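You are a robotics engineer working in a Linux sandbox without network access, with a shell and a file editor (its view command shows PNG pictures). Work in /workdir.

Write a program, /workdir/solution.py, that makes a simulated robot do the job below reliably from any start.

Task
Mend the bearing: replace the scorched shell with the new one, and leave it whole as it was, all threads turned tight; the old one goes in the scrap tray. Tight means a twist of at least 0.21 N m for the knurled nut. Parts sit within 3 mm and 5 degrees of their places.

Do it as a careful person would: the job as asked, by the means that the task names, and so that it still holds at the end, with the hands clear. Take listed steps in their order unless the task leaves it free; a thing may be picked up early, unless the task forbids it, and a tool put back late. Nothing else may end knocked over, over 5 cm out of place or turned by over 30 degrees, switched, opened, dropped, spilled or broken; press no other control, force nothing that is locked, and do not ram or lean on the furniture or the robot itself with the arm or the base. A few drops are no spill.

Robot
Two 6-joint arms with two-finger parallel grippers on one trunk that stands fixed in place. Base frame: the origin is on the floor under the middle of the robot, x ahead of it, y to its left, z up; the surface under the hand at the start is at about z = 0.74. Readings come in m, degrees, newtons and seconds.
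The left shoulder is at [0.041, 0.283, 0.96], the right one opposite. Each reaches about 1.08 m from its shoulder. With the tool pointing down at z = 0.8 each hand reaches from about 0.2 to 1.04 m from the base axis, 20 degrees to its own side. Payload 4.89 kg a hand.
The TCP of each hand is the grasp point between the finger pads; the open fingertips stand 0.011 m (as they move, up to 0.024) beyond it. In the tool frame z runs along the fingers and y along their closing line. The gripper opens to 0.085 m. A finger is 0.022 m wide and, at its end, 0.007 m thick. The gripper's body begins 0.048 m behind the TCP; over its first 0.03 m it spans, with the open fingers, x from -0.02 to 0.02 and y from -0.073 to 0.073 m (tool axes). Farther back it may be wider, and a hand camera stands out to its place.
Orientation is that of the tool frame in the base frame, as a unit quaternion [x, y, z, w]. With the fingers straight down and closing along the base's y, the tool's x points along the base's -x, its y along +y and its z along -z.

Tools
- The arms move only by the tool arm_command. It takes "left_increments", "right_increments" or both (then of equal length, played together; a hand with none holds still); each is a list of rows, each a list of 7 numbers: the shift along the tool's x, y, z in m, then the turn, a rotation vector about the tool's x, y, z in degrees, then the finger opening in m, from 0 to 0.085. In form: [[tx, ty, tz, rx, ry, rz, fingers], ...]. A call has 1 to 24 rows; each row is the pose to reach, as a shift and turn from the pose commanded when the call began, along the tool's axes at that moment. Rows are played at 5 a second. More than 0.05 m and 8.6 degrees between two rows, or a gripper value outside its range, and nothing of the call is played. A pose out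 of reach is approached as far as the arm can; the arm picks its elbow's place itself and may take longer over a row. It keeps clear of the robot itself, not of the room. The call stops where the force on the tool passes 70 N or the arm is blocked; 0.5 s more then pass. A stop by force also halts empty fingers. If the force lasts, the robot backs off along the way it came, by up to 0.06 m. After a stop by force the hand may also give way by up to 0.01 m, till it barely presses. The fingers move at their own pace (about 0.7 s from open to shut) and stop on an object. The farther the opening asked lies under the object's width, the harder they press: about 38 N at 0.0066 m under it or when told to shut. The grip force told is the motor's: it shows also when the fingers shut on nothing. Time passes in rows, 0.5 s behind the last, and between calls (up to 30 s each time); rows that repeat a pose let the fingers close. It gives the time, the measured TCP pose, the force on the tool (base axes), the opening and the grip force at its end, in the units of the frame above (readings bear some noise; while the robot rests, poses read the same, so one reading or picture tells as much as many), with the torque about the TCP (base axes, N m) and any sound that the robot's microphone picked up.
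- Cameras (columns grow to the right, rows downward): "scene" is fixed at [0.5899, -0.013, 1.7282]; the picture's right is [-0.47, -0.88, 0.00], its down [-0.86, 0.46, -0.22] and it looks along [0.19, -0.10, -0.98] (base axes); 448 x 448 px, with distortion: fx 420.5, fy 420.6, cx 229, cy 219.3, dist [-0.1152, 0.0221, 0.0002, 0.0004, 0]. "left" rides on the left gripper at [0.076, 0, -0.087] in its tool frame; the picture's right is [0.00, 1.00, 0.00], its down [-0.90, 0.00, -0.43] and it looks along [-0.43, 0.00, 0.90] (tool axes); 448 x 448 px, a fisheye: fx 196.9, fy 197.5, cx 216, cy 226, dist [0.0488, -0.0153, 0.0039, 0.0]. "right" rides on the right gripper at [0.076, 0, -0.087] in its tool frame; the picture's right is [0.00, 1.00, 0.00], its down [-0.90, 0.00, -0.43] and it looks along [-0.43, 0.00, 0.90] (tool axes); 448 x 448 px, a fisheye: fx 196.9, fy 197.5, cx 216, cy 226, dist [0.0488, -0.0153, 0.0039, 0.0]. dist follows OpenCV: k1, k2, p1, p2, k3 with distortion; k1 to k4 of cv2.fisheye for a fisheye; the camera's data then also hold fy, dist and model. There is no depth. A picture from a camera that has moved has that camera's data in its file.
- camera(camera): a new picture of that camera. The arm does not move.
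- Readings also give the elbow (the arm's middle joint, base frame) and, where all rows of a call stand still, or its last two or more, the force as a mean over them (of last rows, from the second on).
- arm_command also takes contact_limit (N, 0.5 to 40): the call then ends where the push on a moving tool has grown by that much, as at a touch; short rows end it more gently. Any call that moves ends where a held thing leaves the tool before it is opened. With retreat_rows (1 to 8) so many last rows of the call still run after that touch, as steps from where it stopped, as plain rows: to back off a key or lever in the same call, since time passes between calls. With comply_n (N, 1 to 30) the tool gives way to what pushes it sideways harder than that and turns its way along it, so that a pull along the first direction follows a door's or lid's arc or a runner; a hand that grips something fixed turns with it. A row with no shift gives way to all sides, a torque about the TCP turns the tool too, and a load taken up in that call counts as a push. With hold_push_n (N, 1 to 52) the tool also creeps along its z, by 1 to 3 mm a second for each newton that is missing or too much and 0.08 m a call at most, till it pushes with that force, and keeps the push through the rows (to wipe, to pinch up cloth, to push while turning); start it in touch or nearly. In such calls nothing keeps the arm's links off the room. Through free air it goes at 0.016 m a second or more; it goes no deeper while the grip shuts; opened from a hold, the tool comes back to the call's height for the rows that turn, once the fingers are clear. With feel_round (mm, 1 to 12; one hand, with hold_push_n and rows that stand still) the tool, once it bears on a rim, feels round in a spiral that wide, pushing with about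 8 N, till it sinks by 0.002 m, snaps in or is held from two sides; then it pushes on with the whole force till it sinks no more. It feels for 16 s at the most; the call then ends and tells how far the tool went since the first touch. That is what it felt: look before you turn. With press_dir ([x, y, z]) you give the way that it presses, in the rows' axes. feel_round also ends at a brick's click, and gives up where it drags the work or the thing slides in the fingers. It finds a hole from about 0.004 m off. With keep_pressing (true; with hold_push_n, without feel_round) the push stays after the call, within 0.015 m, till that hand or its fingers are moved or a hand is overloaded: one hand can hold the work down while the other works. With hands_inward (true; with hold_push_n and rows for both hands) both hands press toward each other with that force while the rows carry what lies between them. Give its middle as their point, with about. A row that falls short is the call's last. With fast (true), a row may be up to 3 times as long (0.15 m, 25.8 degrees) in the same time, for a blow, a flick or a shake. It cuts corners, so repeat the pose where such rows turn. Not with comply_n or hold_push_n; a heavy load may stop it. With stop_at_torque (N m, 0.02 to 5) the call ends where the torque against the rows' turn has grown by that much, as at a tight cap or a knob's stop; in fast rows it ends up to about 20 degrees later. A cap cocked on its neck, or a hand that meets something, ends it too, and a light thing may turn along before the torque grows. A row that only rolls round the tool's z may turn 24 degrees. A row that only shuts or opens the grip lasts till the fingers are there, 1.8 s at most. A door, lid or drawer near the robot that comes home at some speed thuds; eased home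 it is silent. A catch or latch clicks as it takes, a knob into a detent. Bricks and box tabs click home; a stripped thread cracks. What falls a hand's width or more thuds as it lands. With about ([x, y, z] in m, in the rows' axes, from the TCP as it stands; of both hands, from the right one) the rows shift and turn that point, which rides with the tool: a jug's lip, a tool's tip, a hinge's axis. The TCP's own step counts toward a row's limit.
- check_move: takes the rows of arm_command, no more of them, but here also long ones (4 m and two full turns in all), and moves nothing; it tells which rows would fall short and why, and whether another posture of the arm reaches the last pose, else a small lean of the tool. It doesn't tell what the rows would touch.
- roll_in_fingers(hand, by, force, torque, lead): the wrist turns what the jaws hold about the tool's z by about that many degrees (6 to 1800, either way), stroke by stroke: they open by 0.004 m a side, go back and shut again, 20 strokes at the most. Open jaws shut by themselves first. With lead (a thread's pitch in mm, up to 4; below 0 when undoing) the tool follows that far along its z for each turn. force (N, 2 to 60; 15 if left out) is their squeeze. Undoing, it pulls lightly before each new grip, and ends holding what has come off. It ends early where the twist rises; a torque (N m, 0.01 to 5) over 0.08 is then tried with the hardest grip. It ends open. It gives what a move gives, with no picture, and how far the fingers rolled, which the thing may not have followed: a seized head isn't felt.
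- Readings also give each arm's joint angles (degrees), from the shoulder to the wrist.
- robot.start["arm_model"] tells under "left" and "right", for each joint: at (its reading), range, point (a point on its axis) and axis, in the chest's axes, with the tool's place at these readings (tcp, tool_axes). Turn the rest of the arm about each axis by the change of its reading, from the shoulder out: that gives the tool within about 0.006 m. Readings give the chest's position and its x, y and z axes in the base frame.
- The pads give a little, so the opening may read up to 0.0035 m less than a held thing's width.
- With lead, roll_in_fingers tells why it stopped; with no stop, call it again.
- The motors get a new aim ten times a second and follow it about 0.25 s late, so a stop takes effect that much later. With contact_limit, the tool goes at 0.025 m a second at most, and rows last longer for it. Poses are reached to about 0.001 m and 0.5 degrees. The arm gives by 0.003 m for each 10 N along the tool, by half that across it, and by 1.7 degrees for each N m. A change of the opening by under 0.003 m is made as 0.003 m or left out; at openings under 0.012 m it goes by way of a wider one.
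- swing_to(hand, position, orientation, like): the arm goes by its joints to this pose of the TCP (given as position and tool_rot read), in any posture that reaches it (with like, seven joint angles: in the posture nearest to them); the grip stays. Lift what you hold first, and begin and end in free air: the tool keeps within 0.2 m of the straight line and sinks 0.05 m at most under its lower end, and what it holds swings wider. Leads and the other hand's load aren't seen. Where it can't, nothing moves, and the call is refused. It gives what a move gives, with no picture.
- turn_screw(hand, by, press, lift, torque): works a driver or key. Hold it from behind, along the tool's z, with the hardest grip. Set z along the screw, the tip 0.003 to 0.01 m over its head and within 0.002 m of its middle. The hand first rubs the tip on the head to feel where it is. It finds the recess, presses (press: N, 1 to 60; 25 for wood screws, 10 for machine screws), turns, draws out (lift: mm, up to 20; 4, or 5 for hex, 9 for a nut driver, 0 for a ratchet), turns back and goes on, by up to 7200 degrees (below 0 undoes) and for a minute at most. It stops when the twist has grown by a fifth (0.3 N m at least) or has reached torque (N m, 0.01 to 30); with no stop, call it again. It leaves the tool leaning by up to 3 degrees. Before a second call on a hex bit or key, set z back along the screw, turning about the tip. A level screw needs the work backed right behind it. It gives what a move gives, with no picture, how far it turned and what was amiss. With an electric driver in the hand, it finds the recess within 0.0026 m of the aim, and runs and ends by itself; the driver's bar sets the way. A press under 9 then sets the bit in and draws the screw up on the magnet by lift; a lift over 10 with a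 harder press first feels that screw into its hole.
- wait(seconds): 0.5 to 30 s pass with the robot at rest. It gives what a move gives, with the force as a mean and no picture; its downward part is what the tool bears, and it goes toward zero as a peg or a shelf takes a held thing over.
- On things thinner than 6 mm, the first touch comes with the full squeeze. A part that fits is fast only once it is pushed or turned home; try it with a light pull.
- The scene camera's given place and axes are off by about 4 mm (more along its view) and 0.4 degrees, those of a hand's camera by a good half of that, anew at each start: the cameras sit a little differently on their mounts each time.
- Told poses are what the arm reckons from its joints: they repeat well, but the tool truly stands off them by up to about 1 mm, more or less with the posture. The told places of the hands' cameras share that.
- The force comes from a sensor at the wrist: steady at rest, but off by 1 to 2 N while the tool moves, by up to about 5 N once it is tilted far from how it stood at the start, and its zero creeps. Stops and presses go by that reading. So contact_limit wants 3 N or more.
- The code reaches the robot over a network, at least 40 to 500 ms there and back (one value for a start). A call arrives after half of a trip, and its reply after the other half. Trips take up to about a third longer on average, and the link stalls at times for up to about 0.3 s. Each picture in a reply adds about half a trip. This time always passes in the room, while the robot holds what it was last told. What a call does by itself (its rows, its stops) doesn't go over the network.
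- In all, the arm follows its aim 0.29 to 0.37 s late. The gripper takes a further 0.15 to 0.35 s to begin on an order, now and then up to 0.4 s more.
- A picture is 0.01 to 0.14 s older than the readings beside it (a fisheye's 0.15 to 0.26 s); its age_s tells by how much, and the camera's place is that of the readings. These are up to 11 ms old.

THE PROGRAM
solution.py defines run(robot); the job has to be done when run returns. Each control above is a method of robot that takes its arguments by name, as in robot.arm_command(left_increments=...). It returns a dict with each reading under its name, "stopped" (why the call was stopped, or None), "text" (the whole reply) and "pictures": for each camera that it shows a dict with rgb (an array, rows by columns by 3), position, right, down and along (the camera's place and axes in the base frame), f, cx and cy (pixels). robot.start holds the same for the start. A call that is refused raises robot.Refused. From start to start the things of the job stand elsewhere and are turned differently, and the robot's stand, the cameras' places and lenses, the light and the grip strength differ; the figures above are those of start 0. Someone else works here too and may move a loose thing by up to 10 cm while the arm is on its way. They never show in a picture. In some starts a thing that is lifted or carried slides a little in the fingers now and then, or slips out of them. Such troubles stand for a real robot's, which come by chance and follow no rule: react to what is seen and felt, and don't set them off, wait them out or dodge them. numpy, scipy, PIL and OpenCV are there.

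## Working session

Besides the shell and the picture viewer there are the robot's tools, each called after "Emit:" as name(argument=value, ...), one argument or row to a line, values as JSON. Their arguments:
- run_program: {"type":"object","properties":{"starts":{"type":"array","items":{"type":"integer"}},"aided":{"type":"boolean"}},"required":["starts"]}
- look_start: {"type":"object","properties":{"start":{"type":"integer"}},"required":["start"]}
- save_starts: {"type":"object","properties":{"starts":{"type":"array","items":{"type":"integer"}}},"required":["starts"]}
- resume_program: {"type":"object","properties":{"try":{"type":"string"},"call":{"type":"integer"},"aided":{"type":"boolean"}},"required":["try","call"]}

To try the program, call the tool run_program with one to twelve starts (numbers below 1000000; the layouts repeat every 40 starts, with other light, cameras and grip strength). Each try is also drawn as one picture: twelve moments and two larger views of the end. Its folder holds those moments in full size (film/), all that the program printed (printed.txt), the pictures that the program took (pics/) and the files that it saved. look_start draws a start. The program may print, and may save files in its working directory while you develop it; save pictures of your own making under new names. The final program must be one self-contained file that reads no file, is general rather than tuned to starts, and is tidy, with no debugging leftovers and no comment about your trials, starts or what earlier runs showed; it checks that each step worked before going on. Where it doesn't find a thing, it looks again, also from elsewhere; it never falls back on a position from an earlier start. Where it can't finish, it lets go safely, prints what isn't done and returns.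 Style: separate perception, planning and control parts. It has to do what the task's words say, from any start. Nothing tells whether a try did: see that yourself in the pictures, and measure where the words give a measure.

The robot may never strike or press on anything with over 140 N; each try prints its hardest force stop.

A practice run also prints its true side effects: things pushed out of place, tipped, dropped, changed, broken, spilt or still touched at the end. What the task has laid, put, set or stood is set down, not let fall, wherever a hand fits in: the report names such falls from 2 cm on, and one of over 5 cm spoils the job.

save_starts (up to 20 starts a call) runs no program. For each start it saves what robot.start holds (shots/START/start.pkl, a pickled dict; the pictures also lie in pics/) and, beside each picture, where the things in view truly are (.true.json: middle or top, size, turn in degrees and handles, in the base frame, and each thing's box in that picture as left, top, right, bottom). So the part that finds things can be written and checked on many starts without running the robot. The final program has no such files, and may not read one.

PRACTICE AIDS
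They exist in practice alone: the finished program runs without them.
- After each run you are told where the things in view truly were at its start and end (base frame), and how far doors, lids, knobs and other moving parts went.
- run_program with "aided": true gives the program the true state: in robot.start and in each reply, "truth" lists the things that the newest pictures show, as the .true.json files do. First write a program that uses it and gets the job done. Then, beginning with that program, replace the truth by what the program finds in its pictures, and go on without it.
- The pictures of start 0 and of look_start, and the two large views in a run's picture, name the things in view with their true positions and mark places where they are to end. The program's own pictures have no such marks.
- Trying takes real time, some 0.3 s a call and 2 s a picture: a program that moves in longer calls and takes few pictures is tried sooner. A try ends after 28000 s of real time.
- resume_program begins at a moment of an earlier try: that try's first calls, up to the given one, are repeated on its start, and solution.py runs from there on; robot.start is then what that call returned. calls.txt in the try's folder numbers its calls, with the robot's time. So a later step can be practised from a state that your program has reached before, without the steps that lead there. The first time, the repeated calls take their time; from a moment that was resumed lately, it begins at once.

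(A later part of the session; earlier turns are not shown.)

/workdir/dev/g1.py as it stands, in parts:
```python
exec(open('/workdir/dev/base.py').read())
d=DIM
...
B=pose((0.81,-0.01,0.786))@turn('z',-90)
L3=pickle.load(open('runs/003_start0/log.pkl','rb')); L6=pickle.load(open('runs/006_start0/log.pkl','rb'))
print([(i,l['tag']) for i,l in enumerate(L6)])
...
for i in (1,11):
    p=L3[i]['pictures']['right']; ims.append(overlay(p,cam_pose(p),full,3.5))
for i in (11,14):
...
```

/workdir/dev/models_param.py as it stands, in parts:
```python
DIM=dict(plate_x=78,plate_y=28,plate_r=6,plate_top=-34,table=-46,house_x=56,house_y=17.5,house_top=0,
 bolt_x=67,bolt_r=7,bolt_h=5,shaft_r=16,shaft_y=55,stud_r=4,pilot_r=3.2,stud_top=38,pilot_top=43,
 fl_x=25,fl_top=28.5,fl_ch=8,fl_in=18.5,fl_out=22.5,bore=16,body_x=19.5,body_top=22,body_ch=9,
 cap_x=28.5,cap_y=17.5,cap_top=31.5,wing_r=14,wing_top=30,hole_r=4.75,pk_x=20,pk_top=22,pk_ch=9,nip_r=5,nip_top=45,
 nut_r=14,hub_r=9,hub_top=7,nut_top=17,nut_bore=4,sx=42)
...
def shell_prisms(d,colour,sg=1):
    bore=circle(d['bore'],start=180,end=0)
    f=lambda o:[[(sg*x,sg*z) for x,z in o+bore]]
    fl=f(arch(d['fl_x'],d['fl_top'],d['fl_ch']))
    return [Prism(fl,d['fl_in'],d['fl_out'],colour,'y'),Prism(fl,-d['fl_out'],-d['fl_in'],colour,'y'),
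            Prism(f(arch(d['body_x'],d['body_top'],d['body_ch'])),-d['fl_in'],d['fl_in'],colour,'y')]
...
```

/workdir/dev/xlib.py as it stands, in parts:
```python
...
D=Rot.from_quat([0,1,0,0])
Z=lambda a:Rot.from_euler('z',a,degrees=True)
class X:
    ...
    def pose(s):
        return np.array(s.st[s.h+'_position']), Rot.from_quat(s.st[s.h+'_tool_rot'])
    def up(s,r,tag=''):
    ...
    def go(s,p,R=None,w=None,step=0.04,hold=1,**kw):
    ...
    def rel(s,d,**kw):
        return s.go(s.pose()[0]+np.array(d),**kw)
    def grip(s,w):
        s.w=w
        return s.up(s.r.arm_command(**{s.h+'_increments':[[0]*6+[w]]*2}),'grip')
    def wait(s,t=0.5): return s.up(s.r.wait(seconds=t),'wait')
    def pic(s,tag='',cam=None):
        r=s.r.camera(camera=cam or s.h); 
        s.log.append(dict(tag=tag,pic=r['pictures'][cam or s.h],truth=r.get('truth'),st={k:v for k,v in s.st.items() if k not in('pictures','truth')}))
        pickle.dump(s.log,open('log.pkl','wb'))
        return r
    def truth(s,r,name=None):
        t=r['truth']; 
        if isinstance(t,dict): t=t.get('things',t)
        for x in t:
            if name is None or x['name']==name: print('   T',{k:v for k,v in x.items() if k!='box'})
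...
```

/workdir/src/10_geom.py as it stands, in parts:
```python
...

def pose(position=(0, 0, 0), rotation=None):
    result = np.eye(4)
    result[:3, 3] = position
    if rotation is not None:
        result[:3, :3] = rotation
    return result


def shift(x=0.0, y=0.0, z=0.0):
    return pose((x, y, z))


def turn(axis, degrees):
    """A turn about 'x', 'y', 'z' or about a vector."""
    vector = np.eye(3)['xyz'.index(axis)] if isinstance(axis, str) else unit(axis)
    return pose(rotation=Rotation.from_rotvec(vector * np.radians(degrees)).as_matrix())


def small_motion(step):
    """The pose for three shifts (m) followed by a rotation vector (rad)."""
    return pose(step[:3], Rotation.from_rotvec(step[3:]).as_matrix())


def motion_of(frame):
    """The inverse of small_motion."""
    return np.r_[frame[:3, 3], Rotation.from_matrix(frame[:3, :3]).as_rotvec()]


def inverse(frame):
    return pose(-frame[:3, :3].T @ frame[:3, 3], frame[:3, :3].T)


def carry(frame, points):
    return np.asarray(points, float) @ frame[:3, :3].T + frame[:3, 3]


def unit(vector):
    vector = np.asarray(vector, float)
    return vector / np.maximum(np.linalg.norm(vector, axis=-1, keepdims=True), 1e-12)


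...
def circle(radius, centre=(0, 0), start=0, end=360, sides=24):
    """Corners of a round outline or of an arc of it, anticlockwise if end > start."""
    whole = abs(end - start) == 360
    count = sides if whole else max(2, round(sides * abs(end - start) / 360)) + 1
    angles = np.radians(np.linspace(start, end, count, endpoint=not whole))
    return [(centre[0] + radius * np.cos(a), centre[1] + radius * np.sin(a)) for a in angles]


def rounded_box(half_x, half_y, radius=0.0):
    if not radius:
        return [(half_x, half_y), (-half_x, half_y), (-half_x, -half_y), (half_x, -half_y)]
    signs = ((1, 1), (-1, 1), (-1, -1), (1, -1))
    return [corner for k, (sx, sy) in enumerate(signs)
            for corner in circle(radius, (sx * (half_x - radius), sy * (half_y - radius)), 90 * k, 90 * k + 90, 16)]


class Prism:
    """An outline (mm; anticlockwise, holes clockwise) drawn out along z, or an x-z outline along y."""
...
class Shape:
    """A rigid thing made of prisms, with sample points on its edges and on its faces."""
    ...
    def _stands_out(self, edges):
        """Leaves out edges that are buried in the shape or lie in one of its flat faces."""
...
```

View /workdir/view/a.png

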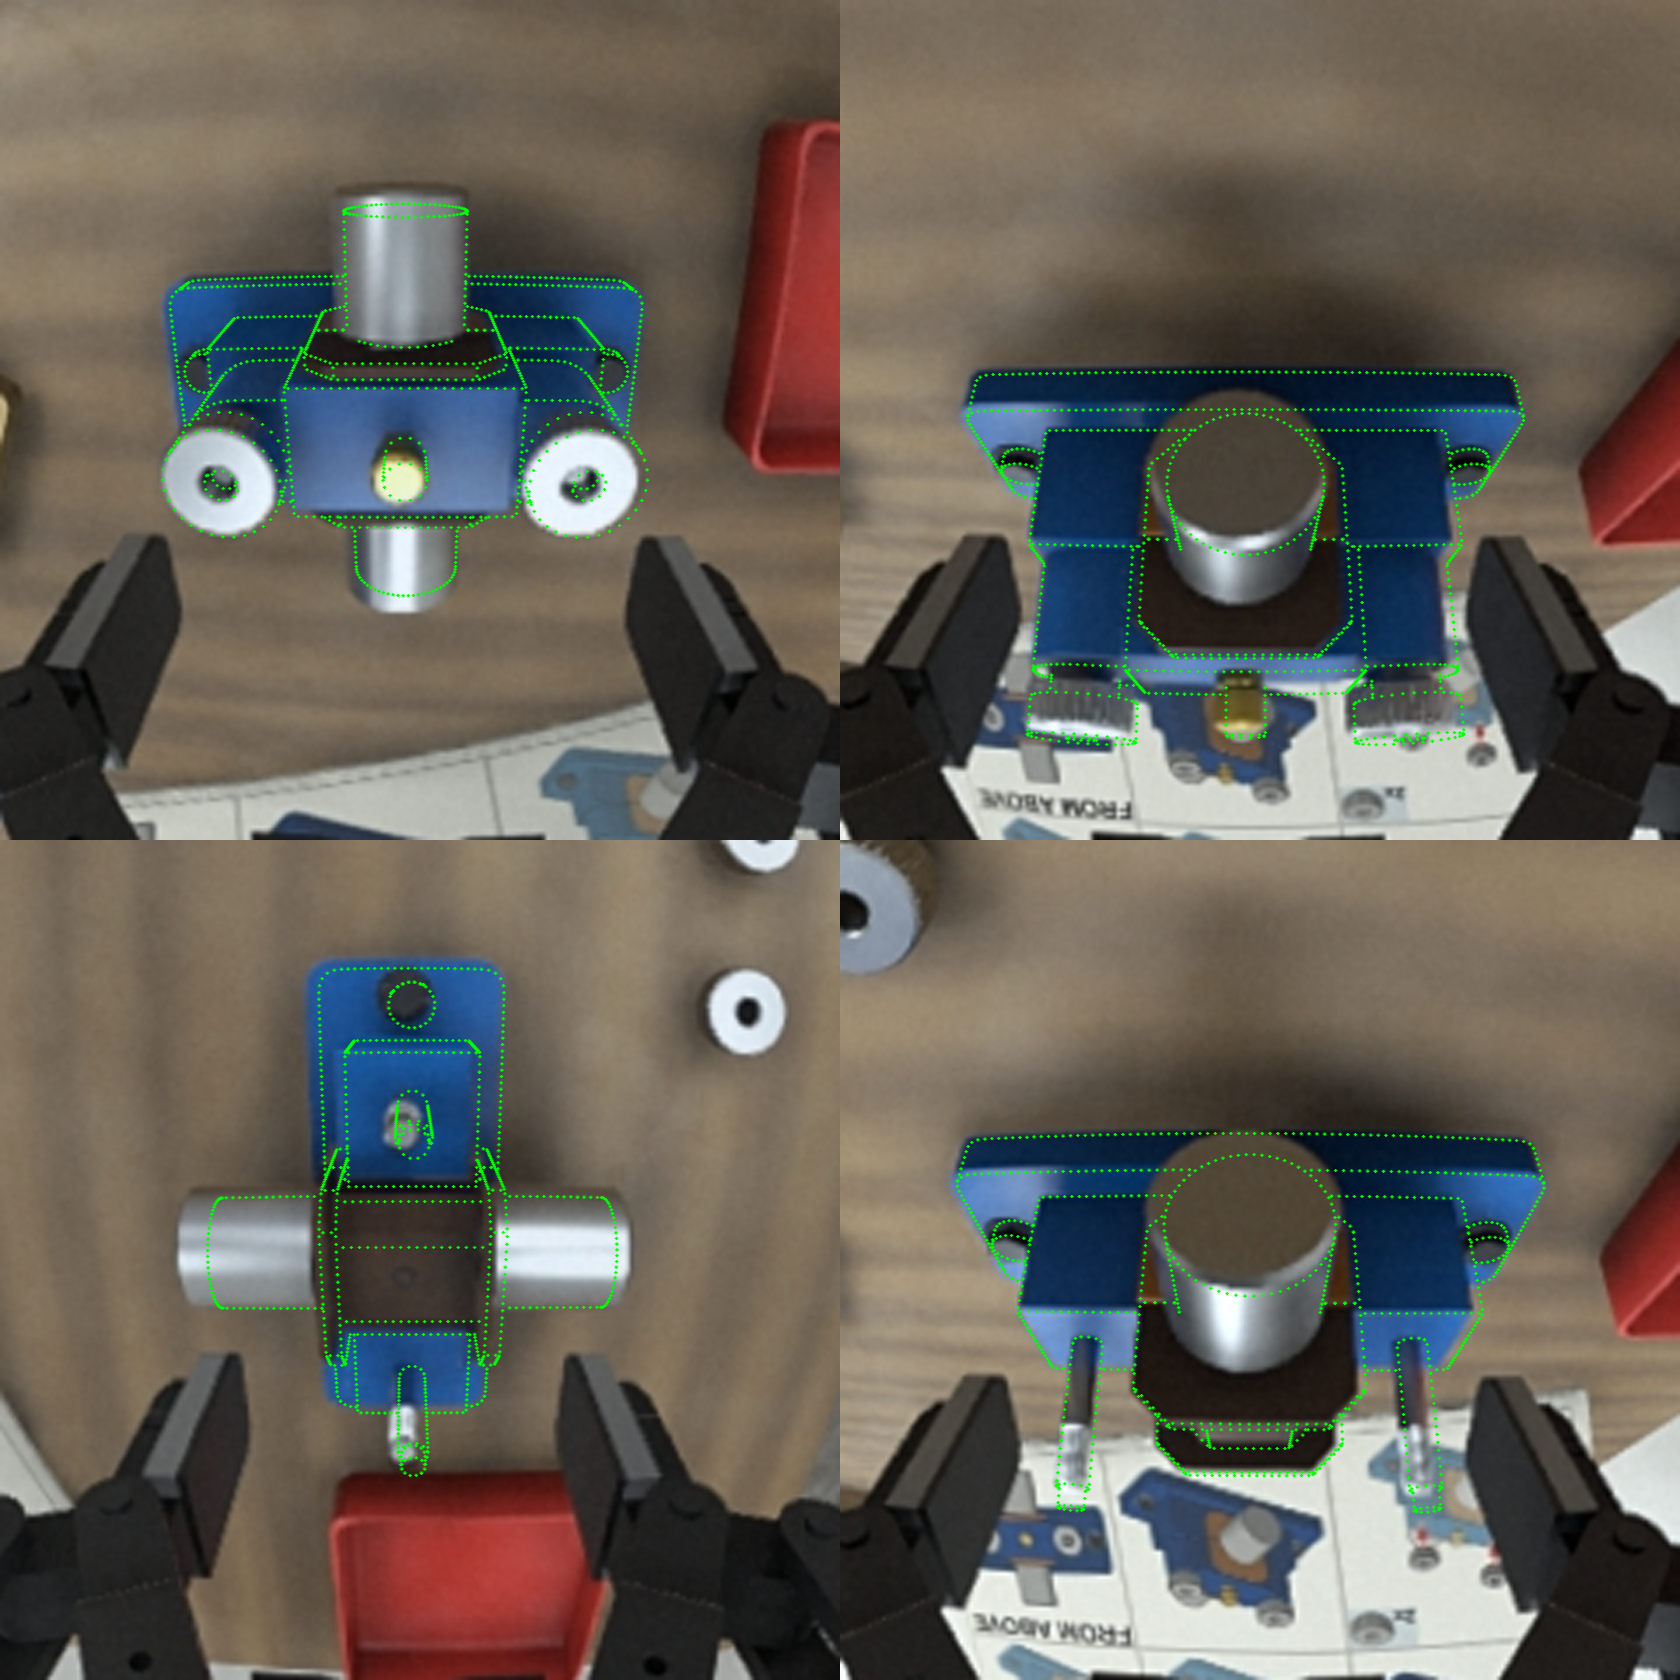

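```bash
cd /workdir; cat > src/30_fit.py <<'E'

# ======================================================================================================
# Perception: pictures, and fitting part models to their edges
# ======================================================================================================

class Estimate:
    """A pose under estimation, and how far it may stray from its first value along and about its own axes."""

    def __init__(self, value, mm=0.0, degrees=0.0):
        self.prior, self.value = value.copy(), value.copy()
        self.spread = np.r_[np.broadcast_to(mm, 3) * MM, np.radians(np.broadcast_to(degrees, 3))]

    @property
    def free(self):
        return self.spread.any()


class Body:
    """A shape that sits at an offset from an estimated pose."""

    def __init__(self, shape, estimate, offset=np.eye(4)):
        self.shape, self.offset = shape, offset
        self.estimate = estimate if isinstance(estimate, Estimate) else Estimate(estimate)

    @property
    def place(self):
        return self.estimate.value @ self.offset


class View:
    """A picture with its lens, its camera's place (corrected by the mount's estimate) and what blocks it."""

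    def __init__(self, picture, mount=None, blockers=()):
        self.rgb = np.asarray(picture['rgb'])
        self.image = cv2.GaussianBlur(self.rgb.astype(np.float32), (0, 0), 0.6)
        axes = Rotation.from_matrix(np.c_[picture['right'], picture['down'], picture['along']]).as_matrix()
        self.told = pose(picture['position'], axes)
        self.mount = mount or Estimate(np.eye(4))
        self.blockers = list(blockers)
        self.focal = np.array([picture['f'], picture.get('fy', picture['f'])], float)
        self.centre = np.array([picture['cx'], picture['cy']], float)
        self.fisheye = picture.get('model') == 'fisheye'
        self.dist = np.r_[np.asarray(picture.get('dist', ()), float), np.zeros(5)][:5]
        self.size = np.array(self.rgb.shape[1::-1])

    @property
    def frame(self):
        return self.told @ self.mount.value

    @property
    def eye(self):
        return self.frame[:3, 3]

    def pixels_of(self, local):
        """Pixels of points that are given in the camera's own axes."""
        k = self.dist
        if self.fisheye:
            radial = np.maximum(np.hypot(local[:, 0], local[:, 1]), 1e-9)
            angle = np.arctan2(radial, local[:, 2])
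            bent = angle * (1 + angle ** 2 * (k[0] + angle ** 2 * (k[1] + angle ** 2 * (k[2] + angle ** 2 * k[3]))))
            flat = local[:, :2] * (bent / radial)[:, None]
        else:
            x, y = np.clip(local[:, :2] / np.maximum(local[:, 2:], 1e-6), -1.1, 1.1).T
            r2 = x * x + y * y
            gain = 1 + r2 * (k[0] + r2 * (k[1] + r2 * k[4]))
            flat = np.c_[x * gain + 2 * k[2] * x * y + k[3] * (r2 + 2 * x * x),
                         y * gain + 2 * k[3] * x * y + k[2] * (r2 + 2 * y * y)]
        return flat * self.focal + self.centre

    def project(self, points):
        return self.pixels_of(carry(inverse(self.frame), points))

    def rays(self, pixels):
        """Unit directions, in the base frame, of the rays through these pixels."""
        pixels = np.asarray(pixels, float).reshape(-1, 1, 2)
        matrix = np.array([[self.focal[0], 0, self.centre[0]], [0, self.focal[1], self.centre[1]], [0, 0, 1]])
        flat = (cv2.fisheye.undistortPoints(pixels, matrix, self.dist[:4]) if self.fisheye
                else cv2.undistortPoints(pixels, matrix, self.dist)).reshape(-1, 2)
        return unit(np.c_[flat, np.ones(len(flat))]) @ self.frame[:3, :3].T

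    def on_level(self, pixels, height):
        """Where the rays through these pixels meet a level plane."""
        rays = self.rays(pixels)
        return self.eye + rays * ((height - self.eye[2]) / np.minimum(rays[:, 2], -0.05))[:, None]

    def covers(self, pixels, margin=3):
        inside = np.all((pixels >= margin) & (pixels < self.size - 1 - margin), axis=1)
        if self.fisheye:
            inside &= np.linalg.norm(pixels - self.centre, axis=1) < self.size.min() / 2 - 4 - margin
        return inside

    def sample(self, pixels, layer=None):
        """Values of the picture, or of a layer of the same size, at an array of pixels (... x 2)."""
        layer = self.image if layer is None else layer
        flat = pixels.reshape(-1, 2).astype(np.float32)
        padded = np.vstack([flat, np.zeros((1024 - len(flat) % 1024, 2), np.float32)]).reshape(-1, 1024, 2)
        values = cv2.remap(layer, padded, None, cv2.INTER_LINEAR, borderMode=cv2.BORDER_REPLICATE)
        return values.reshape(-1, *layer.shape[2:])[:len(flat)].reshape(pixels.shape[:-1] + layer.shape[2:])

    def sees(self, points, bodies=()):
        """Which points lie in the picture with nothing in front of them."""
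        seen = self.covers(self.project(points))
        if seen.any():
            offsets = points[seen] - self.eye
            distances = np.linalg.norm(offsets, axis=1)
            free = np.ones(len(offsets), bool)
            for body in [*bodies, *self.blockers]:
                hits = body.shape.first_hit(body.place, self.eye, offsets / distances[:, None])
                free &= hits > distances - 0.3 * MM
            seen[seen] = free
        return seen

    def visible_edges(self, body, bodies):
        """Indices of the body's edge samples that should show as edges in this picture."""
        edges, place = body.shape.edges, body.place
        sight = edges[:, :3] - carry(inverse(place), self.eye)
        first, second = (sight * edges[:, 6:9]).sum(1) < 0, (sight * edges[:, 9:12]).sum(1) < 0
        end_on = np.abs((unit(sight) * edges[:, 3:6]).sum(1)) > 0.96
        chosen = np.nonzero(np.where(edges[:, 12] > 0, first | second, first != second) & ~end_on)[0]
        outward = unit(edges[chosen, 6:9] + edges[chosen, 9:12])
        return chosen[self.sees(carry(place, edges[chosen, :3] + 0.15 * MM * outward), bodies)]


class EdgeMatch:
    """For the visible edge samples of one body in one view: the picture's edge found next to each."""

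    STEP = 0.5
    CLEAR_EDGE = 8.0

    def __init__(self, view, body, bodies, reach):
        self.view, self.body = view, body
        self.chosen = view.visible_edges(body, bodies)
        edges = body.shape.edges[self.chosen]
        self.points = carry(body.offset, edges[:, :3])
        pixels = view.project(carry(body.place, edges[:, :3]))
        along = unit(view.project(carry(body.place, edges[:, :3] + 0.1 * MM * edges[:, 3:6])) - pixels)
        self.across = np.c_[-along[:, 1], along[:, 0]]
        steps = np.arange(-reach - 2 * self.STEP, reach + 2.1 * self.STEP, self.STEP)
        line = pixels[:, None] + steps[:, None] * self.across[:, None]
        profile = sum(view.sample(line + side * along[:, None]) for side in (-1, 0, 1)) / 3
        slope = np.linalg.norm(profile[:, 2:] - profile[:, :-2], axis=2) / (2 * self.STEP)
        before, here, after, steps = slope[:, :-2], slope[:, 1:-1], slope[:, 2:], steps[2:-2]
        appeal = np.sqrt(here) * np.exp(-0.5 * (steps / (0.6 * reach)) ** 2) * ((here >= before) & (here > after))
        rows, best = np.arange(len(pixels)), appeal.argmax(1)
        before, here, after = before[rows, best], here[rows, best], after[rows, best]
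        fine = np.clip(0.5 * (after - before) / np.maximum(2 * here - before - after, 1e-6), -0.5, 0.5)
        self.found = pixels + (steps[best] + fine * self.STEP)[:, None] * self.across
        self.strength = np.clip((here - 2.0) / self.CLEAR_EDGE, 0, 1) * (appeal[rows, best] > 0)

    def linearised(self):
        """The misses in pixels, and how they change with small motions of the body and of the camera."""
        body_to_camera = inverse(self.view.frame) @ self.body.estimate.value
        local = carry(body_to_camera, self.points)
        pixels = self.view.pixels_of(local)
        slope = np.stack([((self.view.pixels_of(local + 1e-5 * axis) - pixels) * self.across).sum(1) / 1e-5
                          for axis in np.eye(3)], axis=1)
        own = slope @ body_to_camera[:3, :3]
        misses = ((pixels - self.found) * self.across).sum(1)
        return misses, np.c_[own, np.cross(self.points, own)], -np.c_[slope, np.cross(local, slope)]

    def agreement(self):
        """For each sample, 1 where a clear edge lies right on it, down to 0 where there is none."""
        return self.strength * np.exp(-0.5 * (self.linearised()[0] / 0.7) ** 2)


def fit_edges(views, bodies, reaches=(5, 3, 2, 1.5), scenery=()):
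    """Moves the free estimates of the bodies and of the cameras' mounts till the models' edges lie on
    those of the pictures. Gives the share of the models' edges that the pictures bear out."""
    unknowns = [e for e in dict.fromkeys([b.estimate for b in bodies] + [v.mount for v in views]) if e.free]
    spread = np.maximum(np.concatenate([e.spread for e in unknowns] + [[]]), 1e-8)
    matches = []
    for reach in reaches:
        matches = [EdgeMatch(view, body, [*bodies, *scenery], reach) for view in views for body in bodies]
        for _ in range(3 if unknowns else 0):
            strayed = np.concatenate([motion_of(inverse(e.prior) @ e.value) for e in unknowns])
            normal, pull = np.eye(len(spread)), -strayed / spread
            for match in matches:
                misses, by_body, by_camera = match.linearised()
                slopes = np.zeros((len(misses), len(spread)))
                for estimate, block in ((match.body.estimate, by_body), (match.view.mount, by_camera)):
                    if estimate.free:
                        column = 6 * unknowns.index(estimate)
                        slopes[:, column:column + 6] = block * spread[column:column + 6]
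                weights = match.strength / (1 + (misses / (0.35 * reach)) ** 2) / (0.5 + 0.1 * reach ** 2)
                normal += slopes.T @ (slopes * weights[:, None])
                pull -= slopes.T @ (misses * weights)
            for estimate, step in zip(unknowns, (np.linalg.solve(normal, pull) * spread).reshape(-1, 6)):
                estimate.value = estimate.value @ small_motion(step)
    borne_out = np.concatenate([match.agreement() for match in matches])
    return borne_out.sum() / max(len(borne_out), 20)

E
cat > src/20_models.py <<'E'

# ======================================================================================================
# Models of the gripper and the parts
# ======================================================================================================

def tip_reach(opening):
    """How far the fingertips stand beyond the TCP at this opening."""
    return float(np.interp(opening, [0.0, 0.028, 0.035, 0.045, 0.060, 0.085],
                           [0.0238, 0.0234, 0.0230, 0.0217, 0.0189, 0.0107]))


class Gripper:
    """The room that the gripper takes at one opening, in the tool frame."""

    def __init__(self, opening):
        gap, tip = opening / 2 / MM, tip_reach(opening) / MM
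        pad = [(gap, tip), (gap, tip - 38), (gap + 16, tip - 38), (gap + 14, tip - 9), (gap + 7.5, tip - 6),
               (gap + 7.5, tip)]
        links = [(gap - 1, tip - 37), (0, -48), (0, -130), (45, -130), (73, -75), (gap + 31, tip - 44),
                 (gap + 16, tip - 33)]
        self.prisms = [Prism([[(side * y, z) for y, z in outline[::side]]], -half, half, 'dark', 'y')
                       for outline, half in ((pad, 11.5), (links, 21)) for side in (1, -1)]
        self.prisms.append(Prism([circle(40, sides=12)], -160, -62, 'dark'))
        self.prisms.append(Prism([rounded_box(18, 30, 0)], -135, -86, 'dark'))

    def first_hit(self, place, eye, directions):
        return Shape.first_hit(self, place @ turn('z', 90), eye, directions)

E
cat > dev/base.py <<'E'
import pickle, sys, json, os, glob, time
for f in ['00_head','10_geom','20_models','30_fit']: exec(open(f'/workdir/src/{f}.py').read())
def toolpose(st,h): return pose(st[h+'_position'],Rotation.from_quat(st[h+'_tool_rot']).as_matrix())
def overlay(v,bodies,sc=4,box=(100,100,340,340),text=''):
    x0,y0,x1,y1=box
    im=cv2.resize(v.rgb[y0:y1,x0:x1,::-1].copy(),None,fx=sc,fy=sc,interpolation=cv2.INTER_CUBIC)
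    for b in bodies:
        i=v.visible_edges(b,bodies); q=v.project(carry(b.place,b.shape.edges[i,:3]))
        for u,w in q: cv2.circle(im,(int((u-x0+.5)*sc*8-4),int((w-y0+.5)*sc*8-4)),int(2+1.5*sc),(0,255,0),-1,cv2.LINE_AA,3)
    cv2.putText(im,text,(4,14),0,0.45,(0,255,255),1)
    return im
def grid(ims,cols,name='view/a.png'):
    ims=list(ims)
    while len(ims)%cols: ims.append(np.zeros_like(ims[0]))
    cv2.imwrite(name,np.vstack([np.hstack(ims[i:i+cols]) for i in range(0,len(ims),cols)]))
def fmt(T): m=motion_of(T); return 'p[%.2f %.2f %.2f] r[%.2f %.2f %.2f]'%(*(m[:3]*1000),*np.degrees(m[3:]))
E
cat > dev/g2.py <<'E'
exec(open('/workdir/dev/base.py').read()); exec(open('/workdir/dev/models_param.py').read())
d=dict(DIM); d.update(shaft_y=60,shaft_r=17,bore=17,plate_y=30,plate_x=79,bolt_x=69,bolt_r=7.5,nip_r=6,cap_top=31,pilot_top=42,stud_top=37,hub_r=10)
mk=dict(base=base_prisms,cap=cap_prisms,nut=nut_prisms,shell=lambda d:shell_prisms(d,'x'))
L3=pickle.load(open('runs/003_start0/log.pkl','rb')); L5=pickle.load(open('runs/005_start0/log.pkl','rb')); L6=pickle.load(open('runs/006_start0/log.pkl','rb'))
MR=Estimate(np.eye(4),3,0.5); ML=Estimate(np.eye(4),3,0.5)
B=Estimate(pose((0.81,-0.01,0.786))@turn('z',-90),[2,2,0.01],0.3)
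NS=Estimate(pose((0.797,-0.262,0.764))@turn('z',131),10,20)
CT=Estimate(pose((0.70,-0.22,0.74))@turn('z',180),[3,3,.3],[.3,.3,3])
N1=Estimate(pose((0.70,-0.08,0.74)),[3,3,.3],.1)
def V(p,w=0.085,m=None):
    v=View(p,m or MR); tool=v.told@inverse(pose((.076,0,-.087),Rotation.from_matrix(np.c_[(0,1,0),(-.903,0,-.4295),(-.4295,0,.903)]).as_matrix()))
    v.blockers=[Body(Gripper(w),tool)]; return v
I=np.eye(4)
nuts=[('nut',B,shift(.042,0,.03)),('nut',B,shift(-.042,0,.03))]
asm=[('base',B,I),('shell',B,I),('cap',B,I)]
sets=[(V(L3[i]['pictures']['right']),asm+nuts) for i in (0,1,2,3,4,5,10,11,12)]
for l in L5:
    if l['tag']=='nonuts': sets.append((V(l['pic'],0.06),asm))
for i in (11,12,13,14,15,22,23,24): sets.append((V(L6[i]['pic'],L6[i]['st']['right_width']),asm[:2]))
for i in (9,10): sets.append((V(L6[i]['pic'],0.06),[('cap',CT,I)]))
for i in (4,5,7,8):
    st=L6[i]['st']; 
    if i==4: tool=pose((0.7003,-0.0195,0.9997))@turn('z',180)
    if i==5: tool=pose((0.7003,-0.0197,0.9999))@turn('z',90)
    if i>5: tool=pose((0.6997,-0.02,1.0002))@turn('z',180)
    E=Estimate(tool@shift(z=-0.0515),3,2)
    v=V(L6[i]['pic'],0.085,Estimate(np.eye(4))); v.blockers.append(Body(Gripper(0.034),tool@turn('x',180)))
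    sets.append((v,[('cap',E,I)]))
keys=[k for k in d if k not in('table','sx','nut_top','nip_top','wing_top','bore','fl_out')]
d0=dict(d)
for it,reach in enumerate([6,4,3,2,2,2,1.5,1.5,1.5,1.5]):
    d['bore']=d['shaft_r']
    S={k:Shape(f(d)) for k,f in mk.items()}
    dS={}
    if it>=2:
      for key in keys:
        for k,f in mk.items():
            for dl in (1e-3,-1e-3):
                e=dict(d); e[key]+=dl; e['bore']=e['shaft_r']
                a=np.vstack([p.starts for p in f(e)]); b=np.vstack([p.starts for p in f(d)])
                if np.array_equal(a,b) and all(p.low==q.low and p.high==q.high for p,q in zip(f(e),f(d))): break
                raw0=np.vstack([p.edges(2*MM) for p in f(d)]); raw1=np.vstack([p.edges(2*MM) for p in f(e)])
                if len(raw0)==len(raw1) and np.abs(raw1[:,:3]-raw0[:,:3]).max()<1e-5:
                    dS[k,key]=((raw1-raw0)[:,:3]/dl)[S[k]._stands_out(raw0)]; break
    M=[]
    for v,bs in sets:
        bodies=[Body(S[k],e,o) for k,e,o in bs]
        M+=[(k,EdgeMatch(v,b,bodies,reach)) for (k,_,_),b in zip(bs,bodies)]
    U=[e for e in dict.fromkeys([m.body.estimate for _,m in M]+[m.view.mount for _,m in M]) if e.free]
    n=6*len(U); sp=np.r_[np.concatenate([e.spread for e in U]),np.ones(len(keys))*1.0]
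    H=np.eye(len(sp)); g=-np.r_[np.concatenate([motion_of(inverse(e.prior)@e.value) for e in U]),[d[k]-d0[k] for k in keys]]/sp
    for k,m in M:
        r,jb,jc=m.linearised(); J=np.zeros((len(r),len(sp)))
        for e,bl in ((m.body.estimate,jb),(m.view.mount,jc)):
            if e.free: c=6*U.index(e); J[:,c:c+6]=bl
        for j,key in enumerate(keys):
            if (k,key) in dS: J[:,n+j]=(jb[:,:3]*(dS[k,key][m.chosen]@m.body.offset[:3,:3].T)).sum(1)
        J*=sp; w=m.strength/(1+(r/(0.35*reach))**2)/0.5
        H+=J.T@(J*w[:,None]); g-=J.T@(r*w)
    st=np.linalg.solve(H,g)*sp
    for i,e in enumerate(U): e.value=e.value@small_motion(st[6*i:6*i+6])
    for j,k in enumerate(keys): d[k]+=st[n+j]
    ag=np.concatenate([m.agreement() for _,m in M]); print(it,ag.mean(),fmt(MR.value),fmt(B.value))
sd=np.sqrt(np.diag(np.linalg.inv(H)))
print({k:(round(float(d[k]),2),round(float(sd[n+j]),2)) for j,k in enumerate(keys)})
pickle.dump((d,MR.value),open('dev/dims.pkl','wb'))
ims=[overlay(v,[Body(S[k],e,o) for k,e,o in bs],3.5) for v,bs in [sets[i] for i in (1,7,14,-2)]]
grid(ims,2)
E
time python3 dev/g2.py
```

```text
0 0.4888249825751407 p[0.21 0.23 -0.92] r[-0.10 0.11 -0.10] p[810.60 -10.25 786.02] r[0.05 -0.21 -90.01]
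1 0.5843410121872967 p[0.40 0.59 -1.19] r[-0.12 0.10 -0.15] p[811.05 -10.35 786.03] r[0.04 -0.17 -90.00]
2 0.6149111103848101 p[0.53 0.92 -1.72] r[-0.10 0.06 -0.17] p[811.25 -10.46 786.02] r[0.02 -0.06 -89.98]
3 0.7089795327031329 p[0.76 0.97 -1.94] r[-0.11 -0.01 -0.17] p[811.31 -10.52 786.02] r[-0.00 -0.03 -89.98]
4 0.7252479018184385 p[0.87 1.00 -2.02] r[-0.11 -0.04 -0.17] p[811.33 -10.54 786.02] r[-0.02 0.02 -89.98]
5 0.7401102898388872 p[0.92 1.02 -2.04] r[-0.11 -0.06 -0.16] p[811.35 -10.55 786.02] r[-0.03 0.04 -89.98]
6 0.732669325448883 p[0.93 1.01 -2.04] r[-0.11 -0.06 -0.16] p[811.35 -10.55 786.01] r[-0.03 0.05 -89.98]
7 0.7326295170517966 p[0.93 0.99 -2.04] r[-0.11 -0.06 -0.16] p[811.35 -10.56 786.01] r[-0.03 0.06 -89.98]
8 0.7327854004961839 p[0.94 0.98 -2.03] r[-0.11 -0.06 -0.15] p[811.35 -10.56 786.01] r[-0.03 0.06 -89.98]
9 0.7329264044168513 p[0.94 0.97 -2.04] r[-0.11 -0.06 -0.15] p[811.35 -10.56 786.01] r[-0.03 0.06 -89.98]
{'plate_x': (80.09, 0.04), 'plate_y': (29.94, 0.03), 'plate_r': (8.48, 0.13), 'plate_top': (-33.96, 0.05), 'house_x': (55.69, 0.04), 'house_y': (17.84, 0.03), 'house_top': (0.0, 0.06), 'bolt_x': (68.77, 0.06), 'bolt_r': (8.44, 0.04), 'bolt_h': (3.99, 0.12), 'shaft_r': (17.99, 0.02), 'shaft_y': (60.68, 0.03), 'stud_r': (3.66, 0.03), 'pilot_r': (2.93, 0.04), 'stud_top': (37.39, 0.13), 'pilot_top': (40.41, 0.1), 'fl_x': (24.71, 0.03), 'fl_top': (28.5, 0.05), 'fl_ch': (6.68, 0.07), 'fl_in': (18.62, 0.03), 'body_x': (19.98, 0.05), 'body_top': (21.32, 0.09), 'body_ch': (7.9, 0.07), 'cap_x': (28.59, 0.04), 'cap_y': (17.37, 0.03), 'cap_top': (29.82, 0.06), 'wing_r': (13.83, 0.03), 'hole_r': (4.79, 0.09), 'pk_x': (20.54, 0.08), 'pk_top': (21.61, 0.1), 'pk_ch': (8.55, 0.12), 'nip_r': (5.77, 0.04), 'nut_r': (13.75, 0.03), 'hub_r': (8.94, 0.27), 'hub_top':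 (5.16, 0.12), 'nut_bore': (4.68, 0.06)}
real	0m26.171s
user	0m27.384s
sys	0m0.196s
```

View /workdir/view/a.png

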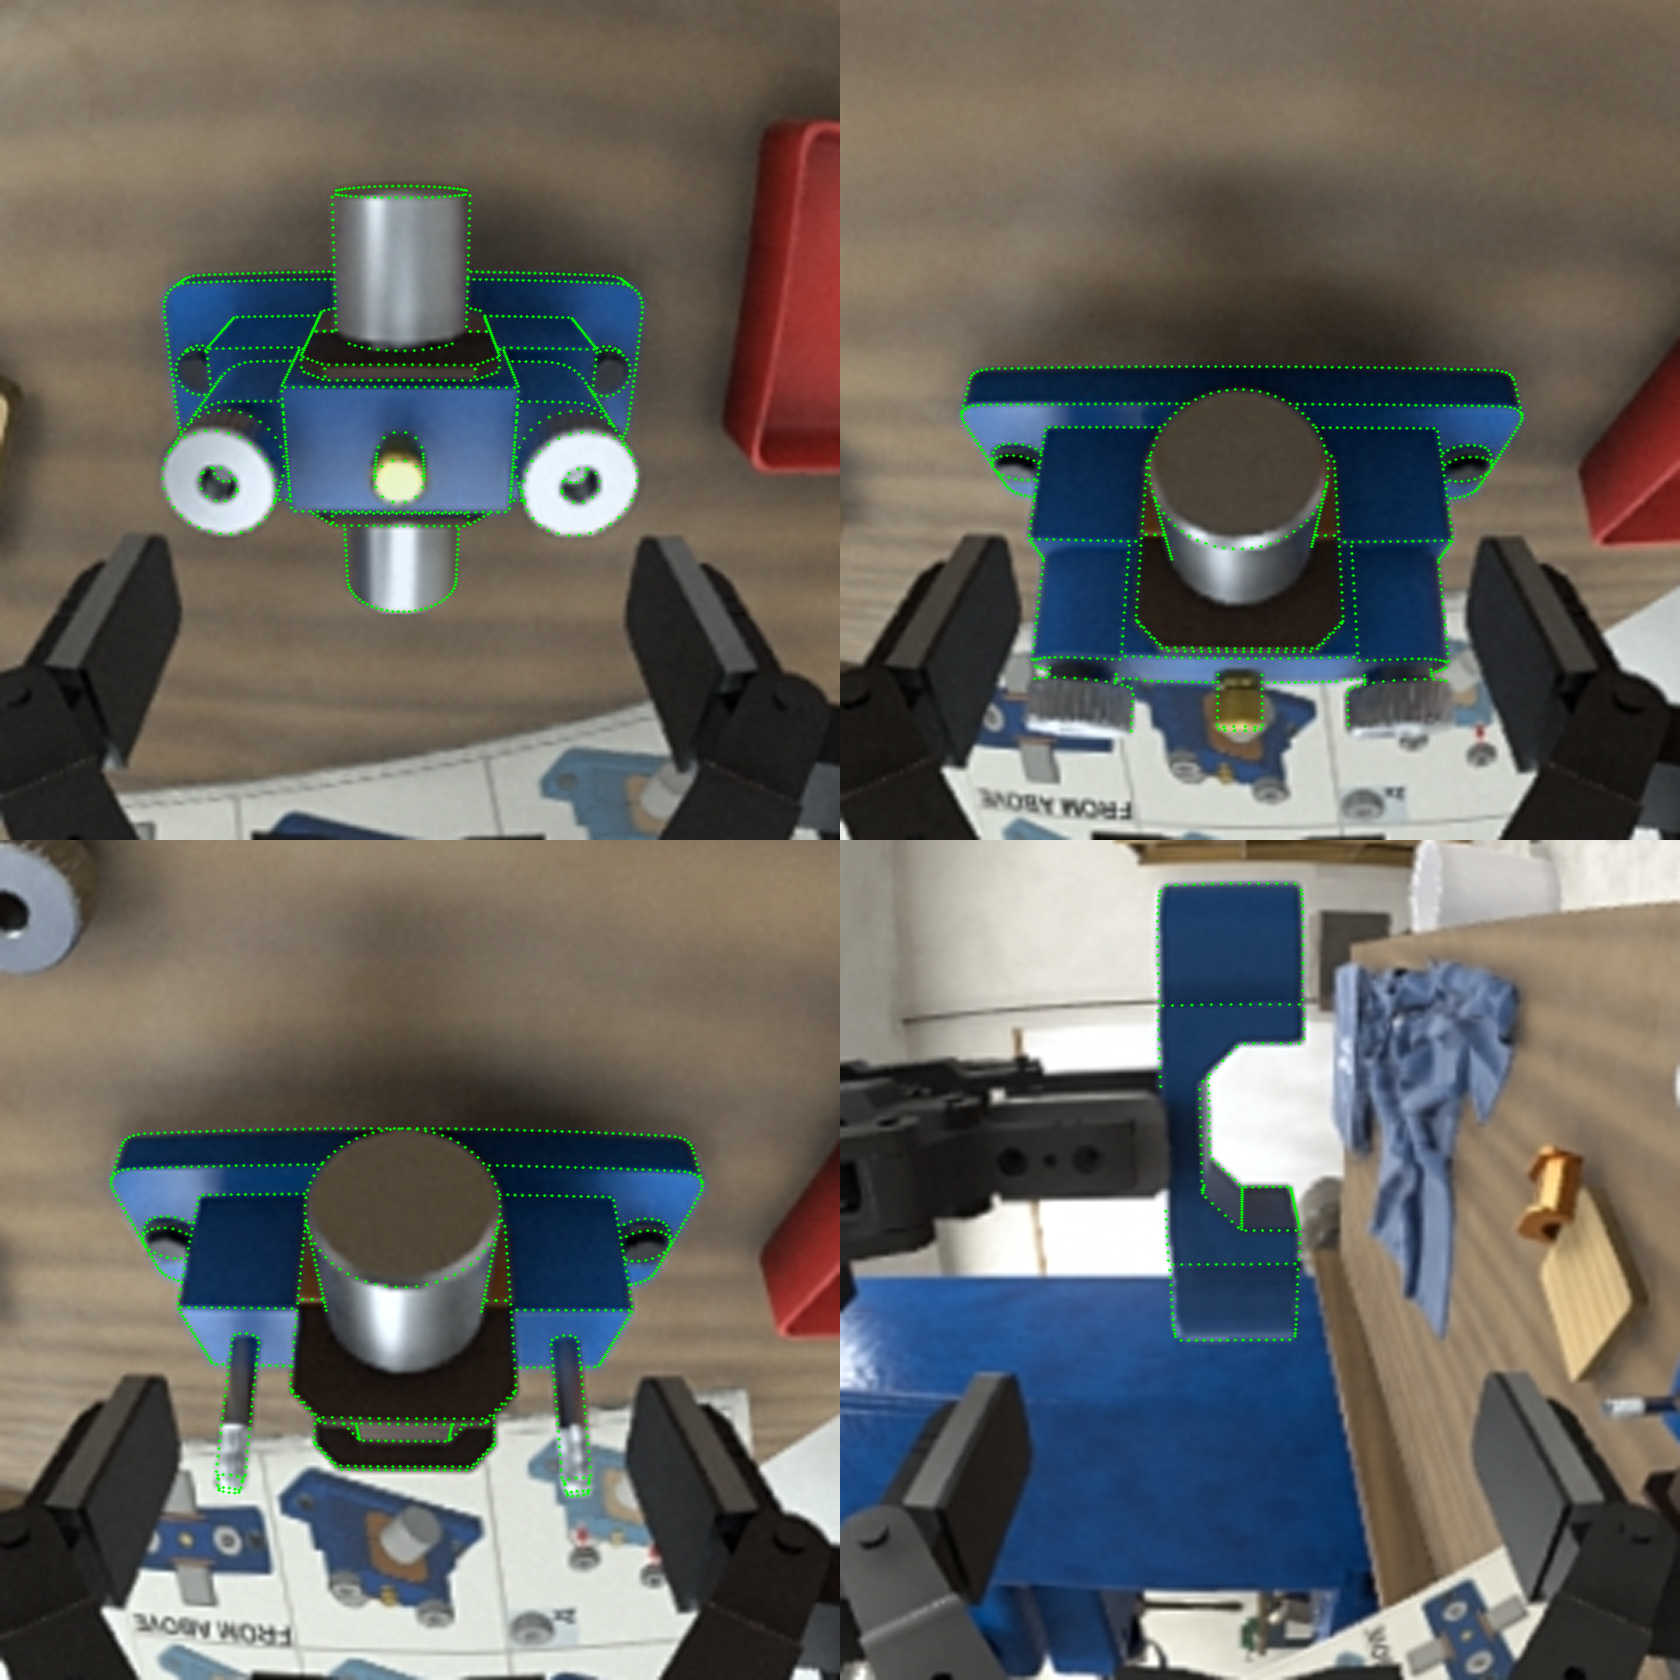

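```bash
cd /workdir; cat > dev/e4.py <<'E'
def run(robot):
    x=X(robot); x.w=0.06
    x.wait()
    # positioning error with dead reckoning
    x.go([0.80,-0.03,0.90],D,hold=3); x.wait()
    rng=np.random.default_rng(0)
    p0,R0=x.pose(); R0=D; pc=p0.copy(); 
    for i,s in enumerate([0.03,0.03,0.03,0.01,0.01,0.003,0.003,0.001,0.001,0.0005,0.0005,0.0005,0.03,0.0005,0.0005]):
        tgt=p0+rng.uniform(-1,1,3)*s if s>0.005 else pc+rng.uniform(-1,1,3)*s
        d=R0.inv().apply(tgt-pc); n=int(np.linalg.norm(d)/0.02)+1
        r=robot.arm_command(right_increments=[list(d*(k+1)/n)+[0,0,0,0.06] for k in range(n)]); x.st.update(r)
        e=lambda: (np.round((x.pose()[0]-tgt)*1000,1), np.round(np.degrees((x.pose()[1]*D.inv()).as_rotvec()),2))
        a=e(); x.st.update(robot.wait(seconds=0.5)); print('step',np.round((tgt-pc)*1000,1),a,e()); pc=tgt
    B=np.array([0.8113,-0.0105,0.786])
    x.go(B+[0,0,0.09],Z(90)*D,w=0.03); x.go(B+[0,0,0.032+0.0236],step=0.004,contact_limit=6); x.pic('at cap')
    x.grip(0.0); r=x.pic('cap gripped'); x.truth(r,'bearing cap')
    x.rel([0,0,0.055],step=0.01); r=x.pic('cap up'); x.truth(r,'bearing cap'); x.truth(r,'scorched shell')
    x.go([0.70,-0.22,0.897],D); r=x.pic('cap over'); x.truth(r,'bearing cap')
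    x.go([0.70,-0.22,0.805],D); x.go([0.70,-0.22,0.78],D,contact_limit=6,step=0.002); x.grip(0.03)
    x.rel([0,0,0.1]); r=x.pic('cap table'); x.truth(r,'bearing cap')
    x.go(B+[0,0,0.09],Z(90)*D,w=0.058); x.pic('old')
    x.go(B+[0,0,0.0195+0.0217],step=0.004,contact_limit=6); x.pic('at old'); x.grip(0.035); r=x.pic('old gripped'); x.truth(r,'scorched shell')
    x.rel([0,0,0.06],step=0.01); r=x.pic('old up'); x.truth(r,'scorched shell')
    x.go([0.70,0.07,0.88],D); r=x.pic('old over'); x.go([0.70,0.07,0.79],D); x.go([0.70,0.07,0.77],D,contact_limit=5,step=0.002); x.grip(0.06)
    x.rel([0,0,0.06]); r=x.pic('old table'); x.truth(r,'scorched shell')
    x.go([0.72,0.05,0.89],D); x.go(B+[0,0,0.085],D); x.pic('bare')
    x.go(B+[0,0,0.08],Z(90)*D); x.pic('bare')
    x.go(B+[0,0,0.085],D); x.go([0.76,-0.01,0.83],Rot.from_euler('y',-35,degrees=True)*D,w=0.085); x.pic('bare side')
    x.go([0.78,-0.01,0.9],D)
E
cat dev/xlib.py dev/e4.py > solution.py
```

```text
(no output)
```

Emit:
resume_program(
  try="005_start0",
  call=78,
  aided=true,
)

```text
start 0: the program ran to its end; ended at 283 s after 71 calls; force stops 0; side effects: none; picture: runs/007_start0/film.png
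truly, at the start (base frame, m): new shell middle [0.797, -0.262, 0.764], turned 131.0 degrees; bearing cap middle [0.81, -0.01, 0.808], turned -90.0 degrees; knurled nut middle [0.81, 0.032, 0.824], turned -90.0 degrees; knurled nut middle [0.81, -0.052, 0.824], turned -90.0 degrees; scorched shell middle [0.81, -0.01, 0.8], turned -90.0 degrees; scrap tray top [0.78, 0.175, 0.744], turned -90.0 degrees; parts board middle [0.839, -0.217, 0.747], turned -117.0 degrees; scrap tray middle [0.78, 0.175, 0.756], turned -90.0 degrees
truly, at the end (base frame, m): new shell middle [0.797, -0.262, 0.764], turned 131.0 degrees; bearing cap middle [0.702, -0.22, 0.762], turned 180.0 degrees; knurled nut middle [0.7, -0.139, 0.748], turned -135.0 degrees; knurled nut middle [0.7, -0.08, 0.748], turned -123.0 degrees; scorched shell middle [0.701, 0.07, 0.755], turned -180.0 degrees; scrap tray top [0.78, 0.175, 0.744], turned -90.0 degrees; scrap tray middle [0.78, 0.175, 0.756], turned -90.0 degrees; parts board middle [0.839, -0.217, 0.747], turned -117.0 degrees; leaflet middle [1.116, -0.006, 0.873], turned -73.0 degrees
0.0108, 0.8274] [0.709, -0.705, -0.003, -0.001] F [-0.3, 0.1, 0.8] M [-0.04, -0.04, 0.01] w 0.0581 0.0 None {}
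grip 254.4 [0.811, -0.0106, 0.8274] [0.708, -0.706, -0.002, 0.003] F [-3.9, -0.9, 0.9] M [-0.02, 0.07, -0.01] w 0.0449 35.2 None {}
   T {'name': 'scorched shell', 'centre': [0.811, -0.009, 0.801], 'size': [0.05, 0.045, 0.029], 'yaw': -90.0, 'tilt': 0, 'foot_top_z': [0.786, 0.815]}
go 256.9 [0.8122, -0.0104, 0.8872] [0.709, -0.705, 0.0, 0.0] F [-0.1, 0.1, -1.6] M [-0.02, 0.01, 0.01] w 0.0449 34.9 None {}
   T {'name': 'scorched shell', 'centre': [0.812, -0.009, 0.86], 'size': [0.05, 0.045, 0.029], 'yaw': -90.0, 'tilt': 1, 'foot_top_z': [0.846, 0.875]}
go 260.6 [0.7008, 0.0702, 0.8806] [-0.001, 1.0, 0.002, -0.001] F [-0.1, 0.0, -1.6] M [0.0, 0.0, 0.02] w 0.0449 34.8 None {}
go 262.5 [0.699, 0.0692, 0.7893] [0.003, 1.0, -0.002, 0.001] F [0.2, 0.2, -1.4] M [-0.03, 0.03, 0.02] w 0.0449 34.7 None {}
go 264.6 [0.6998, 0.0699, 0.7814] [0.003, 1.0, -0.002, 0.001] F [-0.4, 0.0, -0.8] M [0.0, 0.02, 0.0] w 0.0449 34.4 stopped in row 7 (right hand): the force on the tool changed by as much as was asked; the commanded pose now lies on the row's line, as far along as the tool got {'stopped in row 7 (right hand)': "the force on the tool changed by as much as was asked; the commanded pose now lies on the row's line, as far along as the tool got"}
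grip 266.2 [0.6999, 0.0699, 0.7816] [-0.002, 1.0, -0.002, 0.001] F [-0.3, 0.0, 0.0] M [-0.01, -0.01, 0.01] w 0.0604 0.0 None {}
go 267.6 [0.6995, 0.0698, 0.8411] [-0.002, 1.0, -0.002, 0.001] F [-0.3, 0.5, 0.1] M [-0.07, -0.03, 0.0] w 0.0604 0.1 None {}
   T {'name': 'scorched shell', 'centre': [0.701, 0.07, 0.755], 'size': [0.05, 0.045, 0.029], 'yaw': -180.0, 'tilt': 0, 'foot_top_z': [0.74, 0.769]}
go 269.3 [0.7203, 0.0495, 0.8903] [0.002, 1.0, 0.001, -0.002] F [0.0, 0.8, -0.2] M [-0.1, 0.02, 0.0] w 0.0604 0.0 None {}
go 270.9 [0.8114, -0.0107, 0.8705] [0.002, 1.0, 0.0, -0.001] F [-0.3, 0.6, 0.7] M [-0.09, -0.01, -0.01] w 0.0604 0.0 None {}
go 274.6 [0.8115, -0.0101, 0.866] [0.709, -0.705, -0.001, 0.0] F [-0.7, 0.0, 0.3] M [0.0, -0.09, 0.02] w 0.0604 0.0 None {}
go 278.3 [0.8114, -0.0101, 0.872] [0.0, 1.0, -0.001, 0.001] F [-0.2, 0.0, 0.0] M [0.0, 0.0, 0.0] w 0.0604 0.1 None {}
go 280.3 [0.7591, -0.0102, 0.8296] [0.002, 0.953, 0.0, 0.302] F [-0.3, -0.3, 0.1] M [0.05, 0.03, 0.02] w 0.0851 0.0 None {}
go 282.6 [0.7802, -0.0105, 0.8997] [-0.002, 1.0, 0.002, 0.001] F [-0.2, -0.2, 0.1] M [0.03, 0.0, 0.0] w 0.0851 0.1 None {}
```

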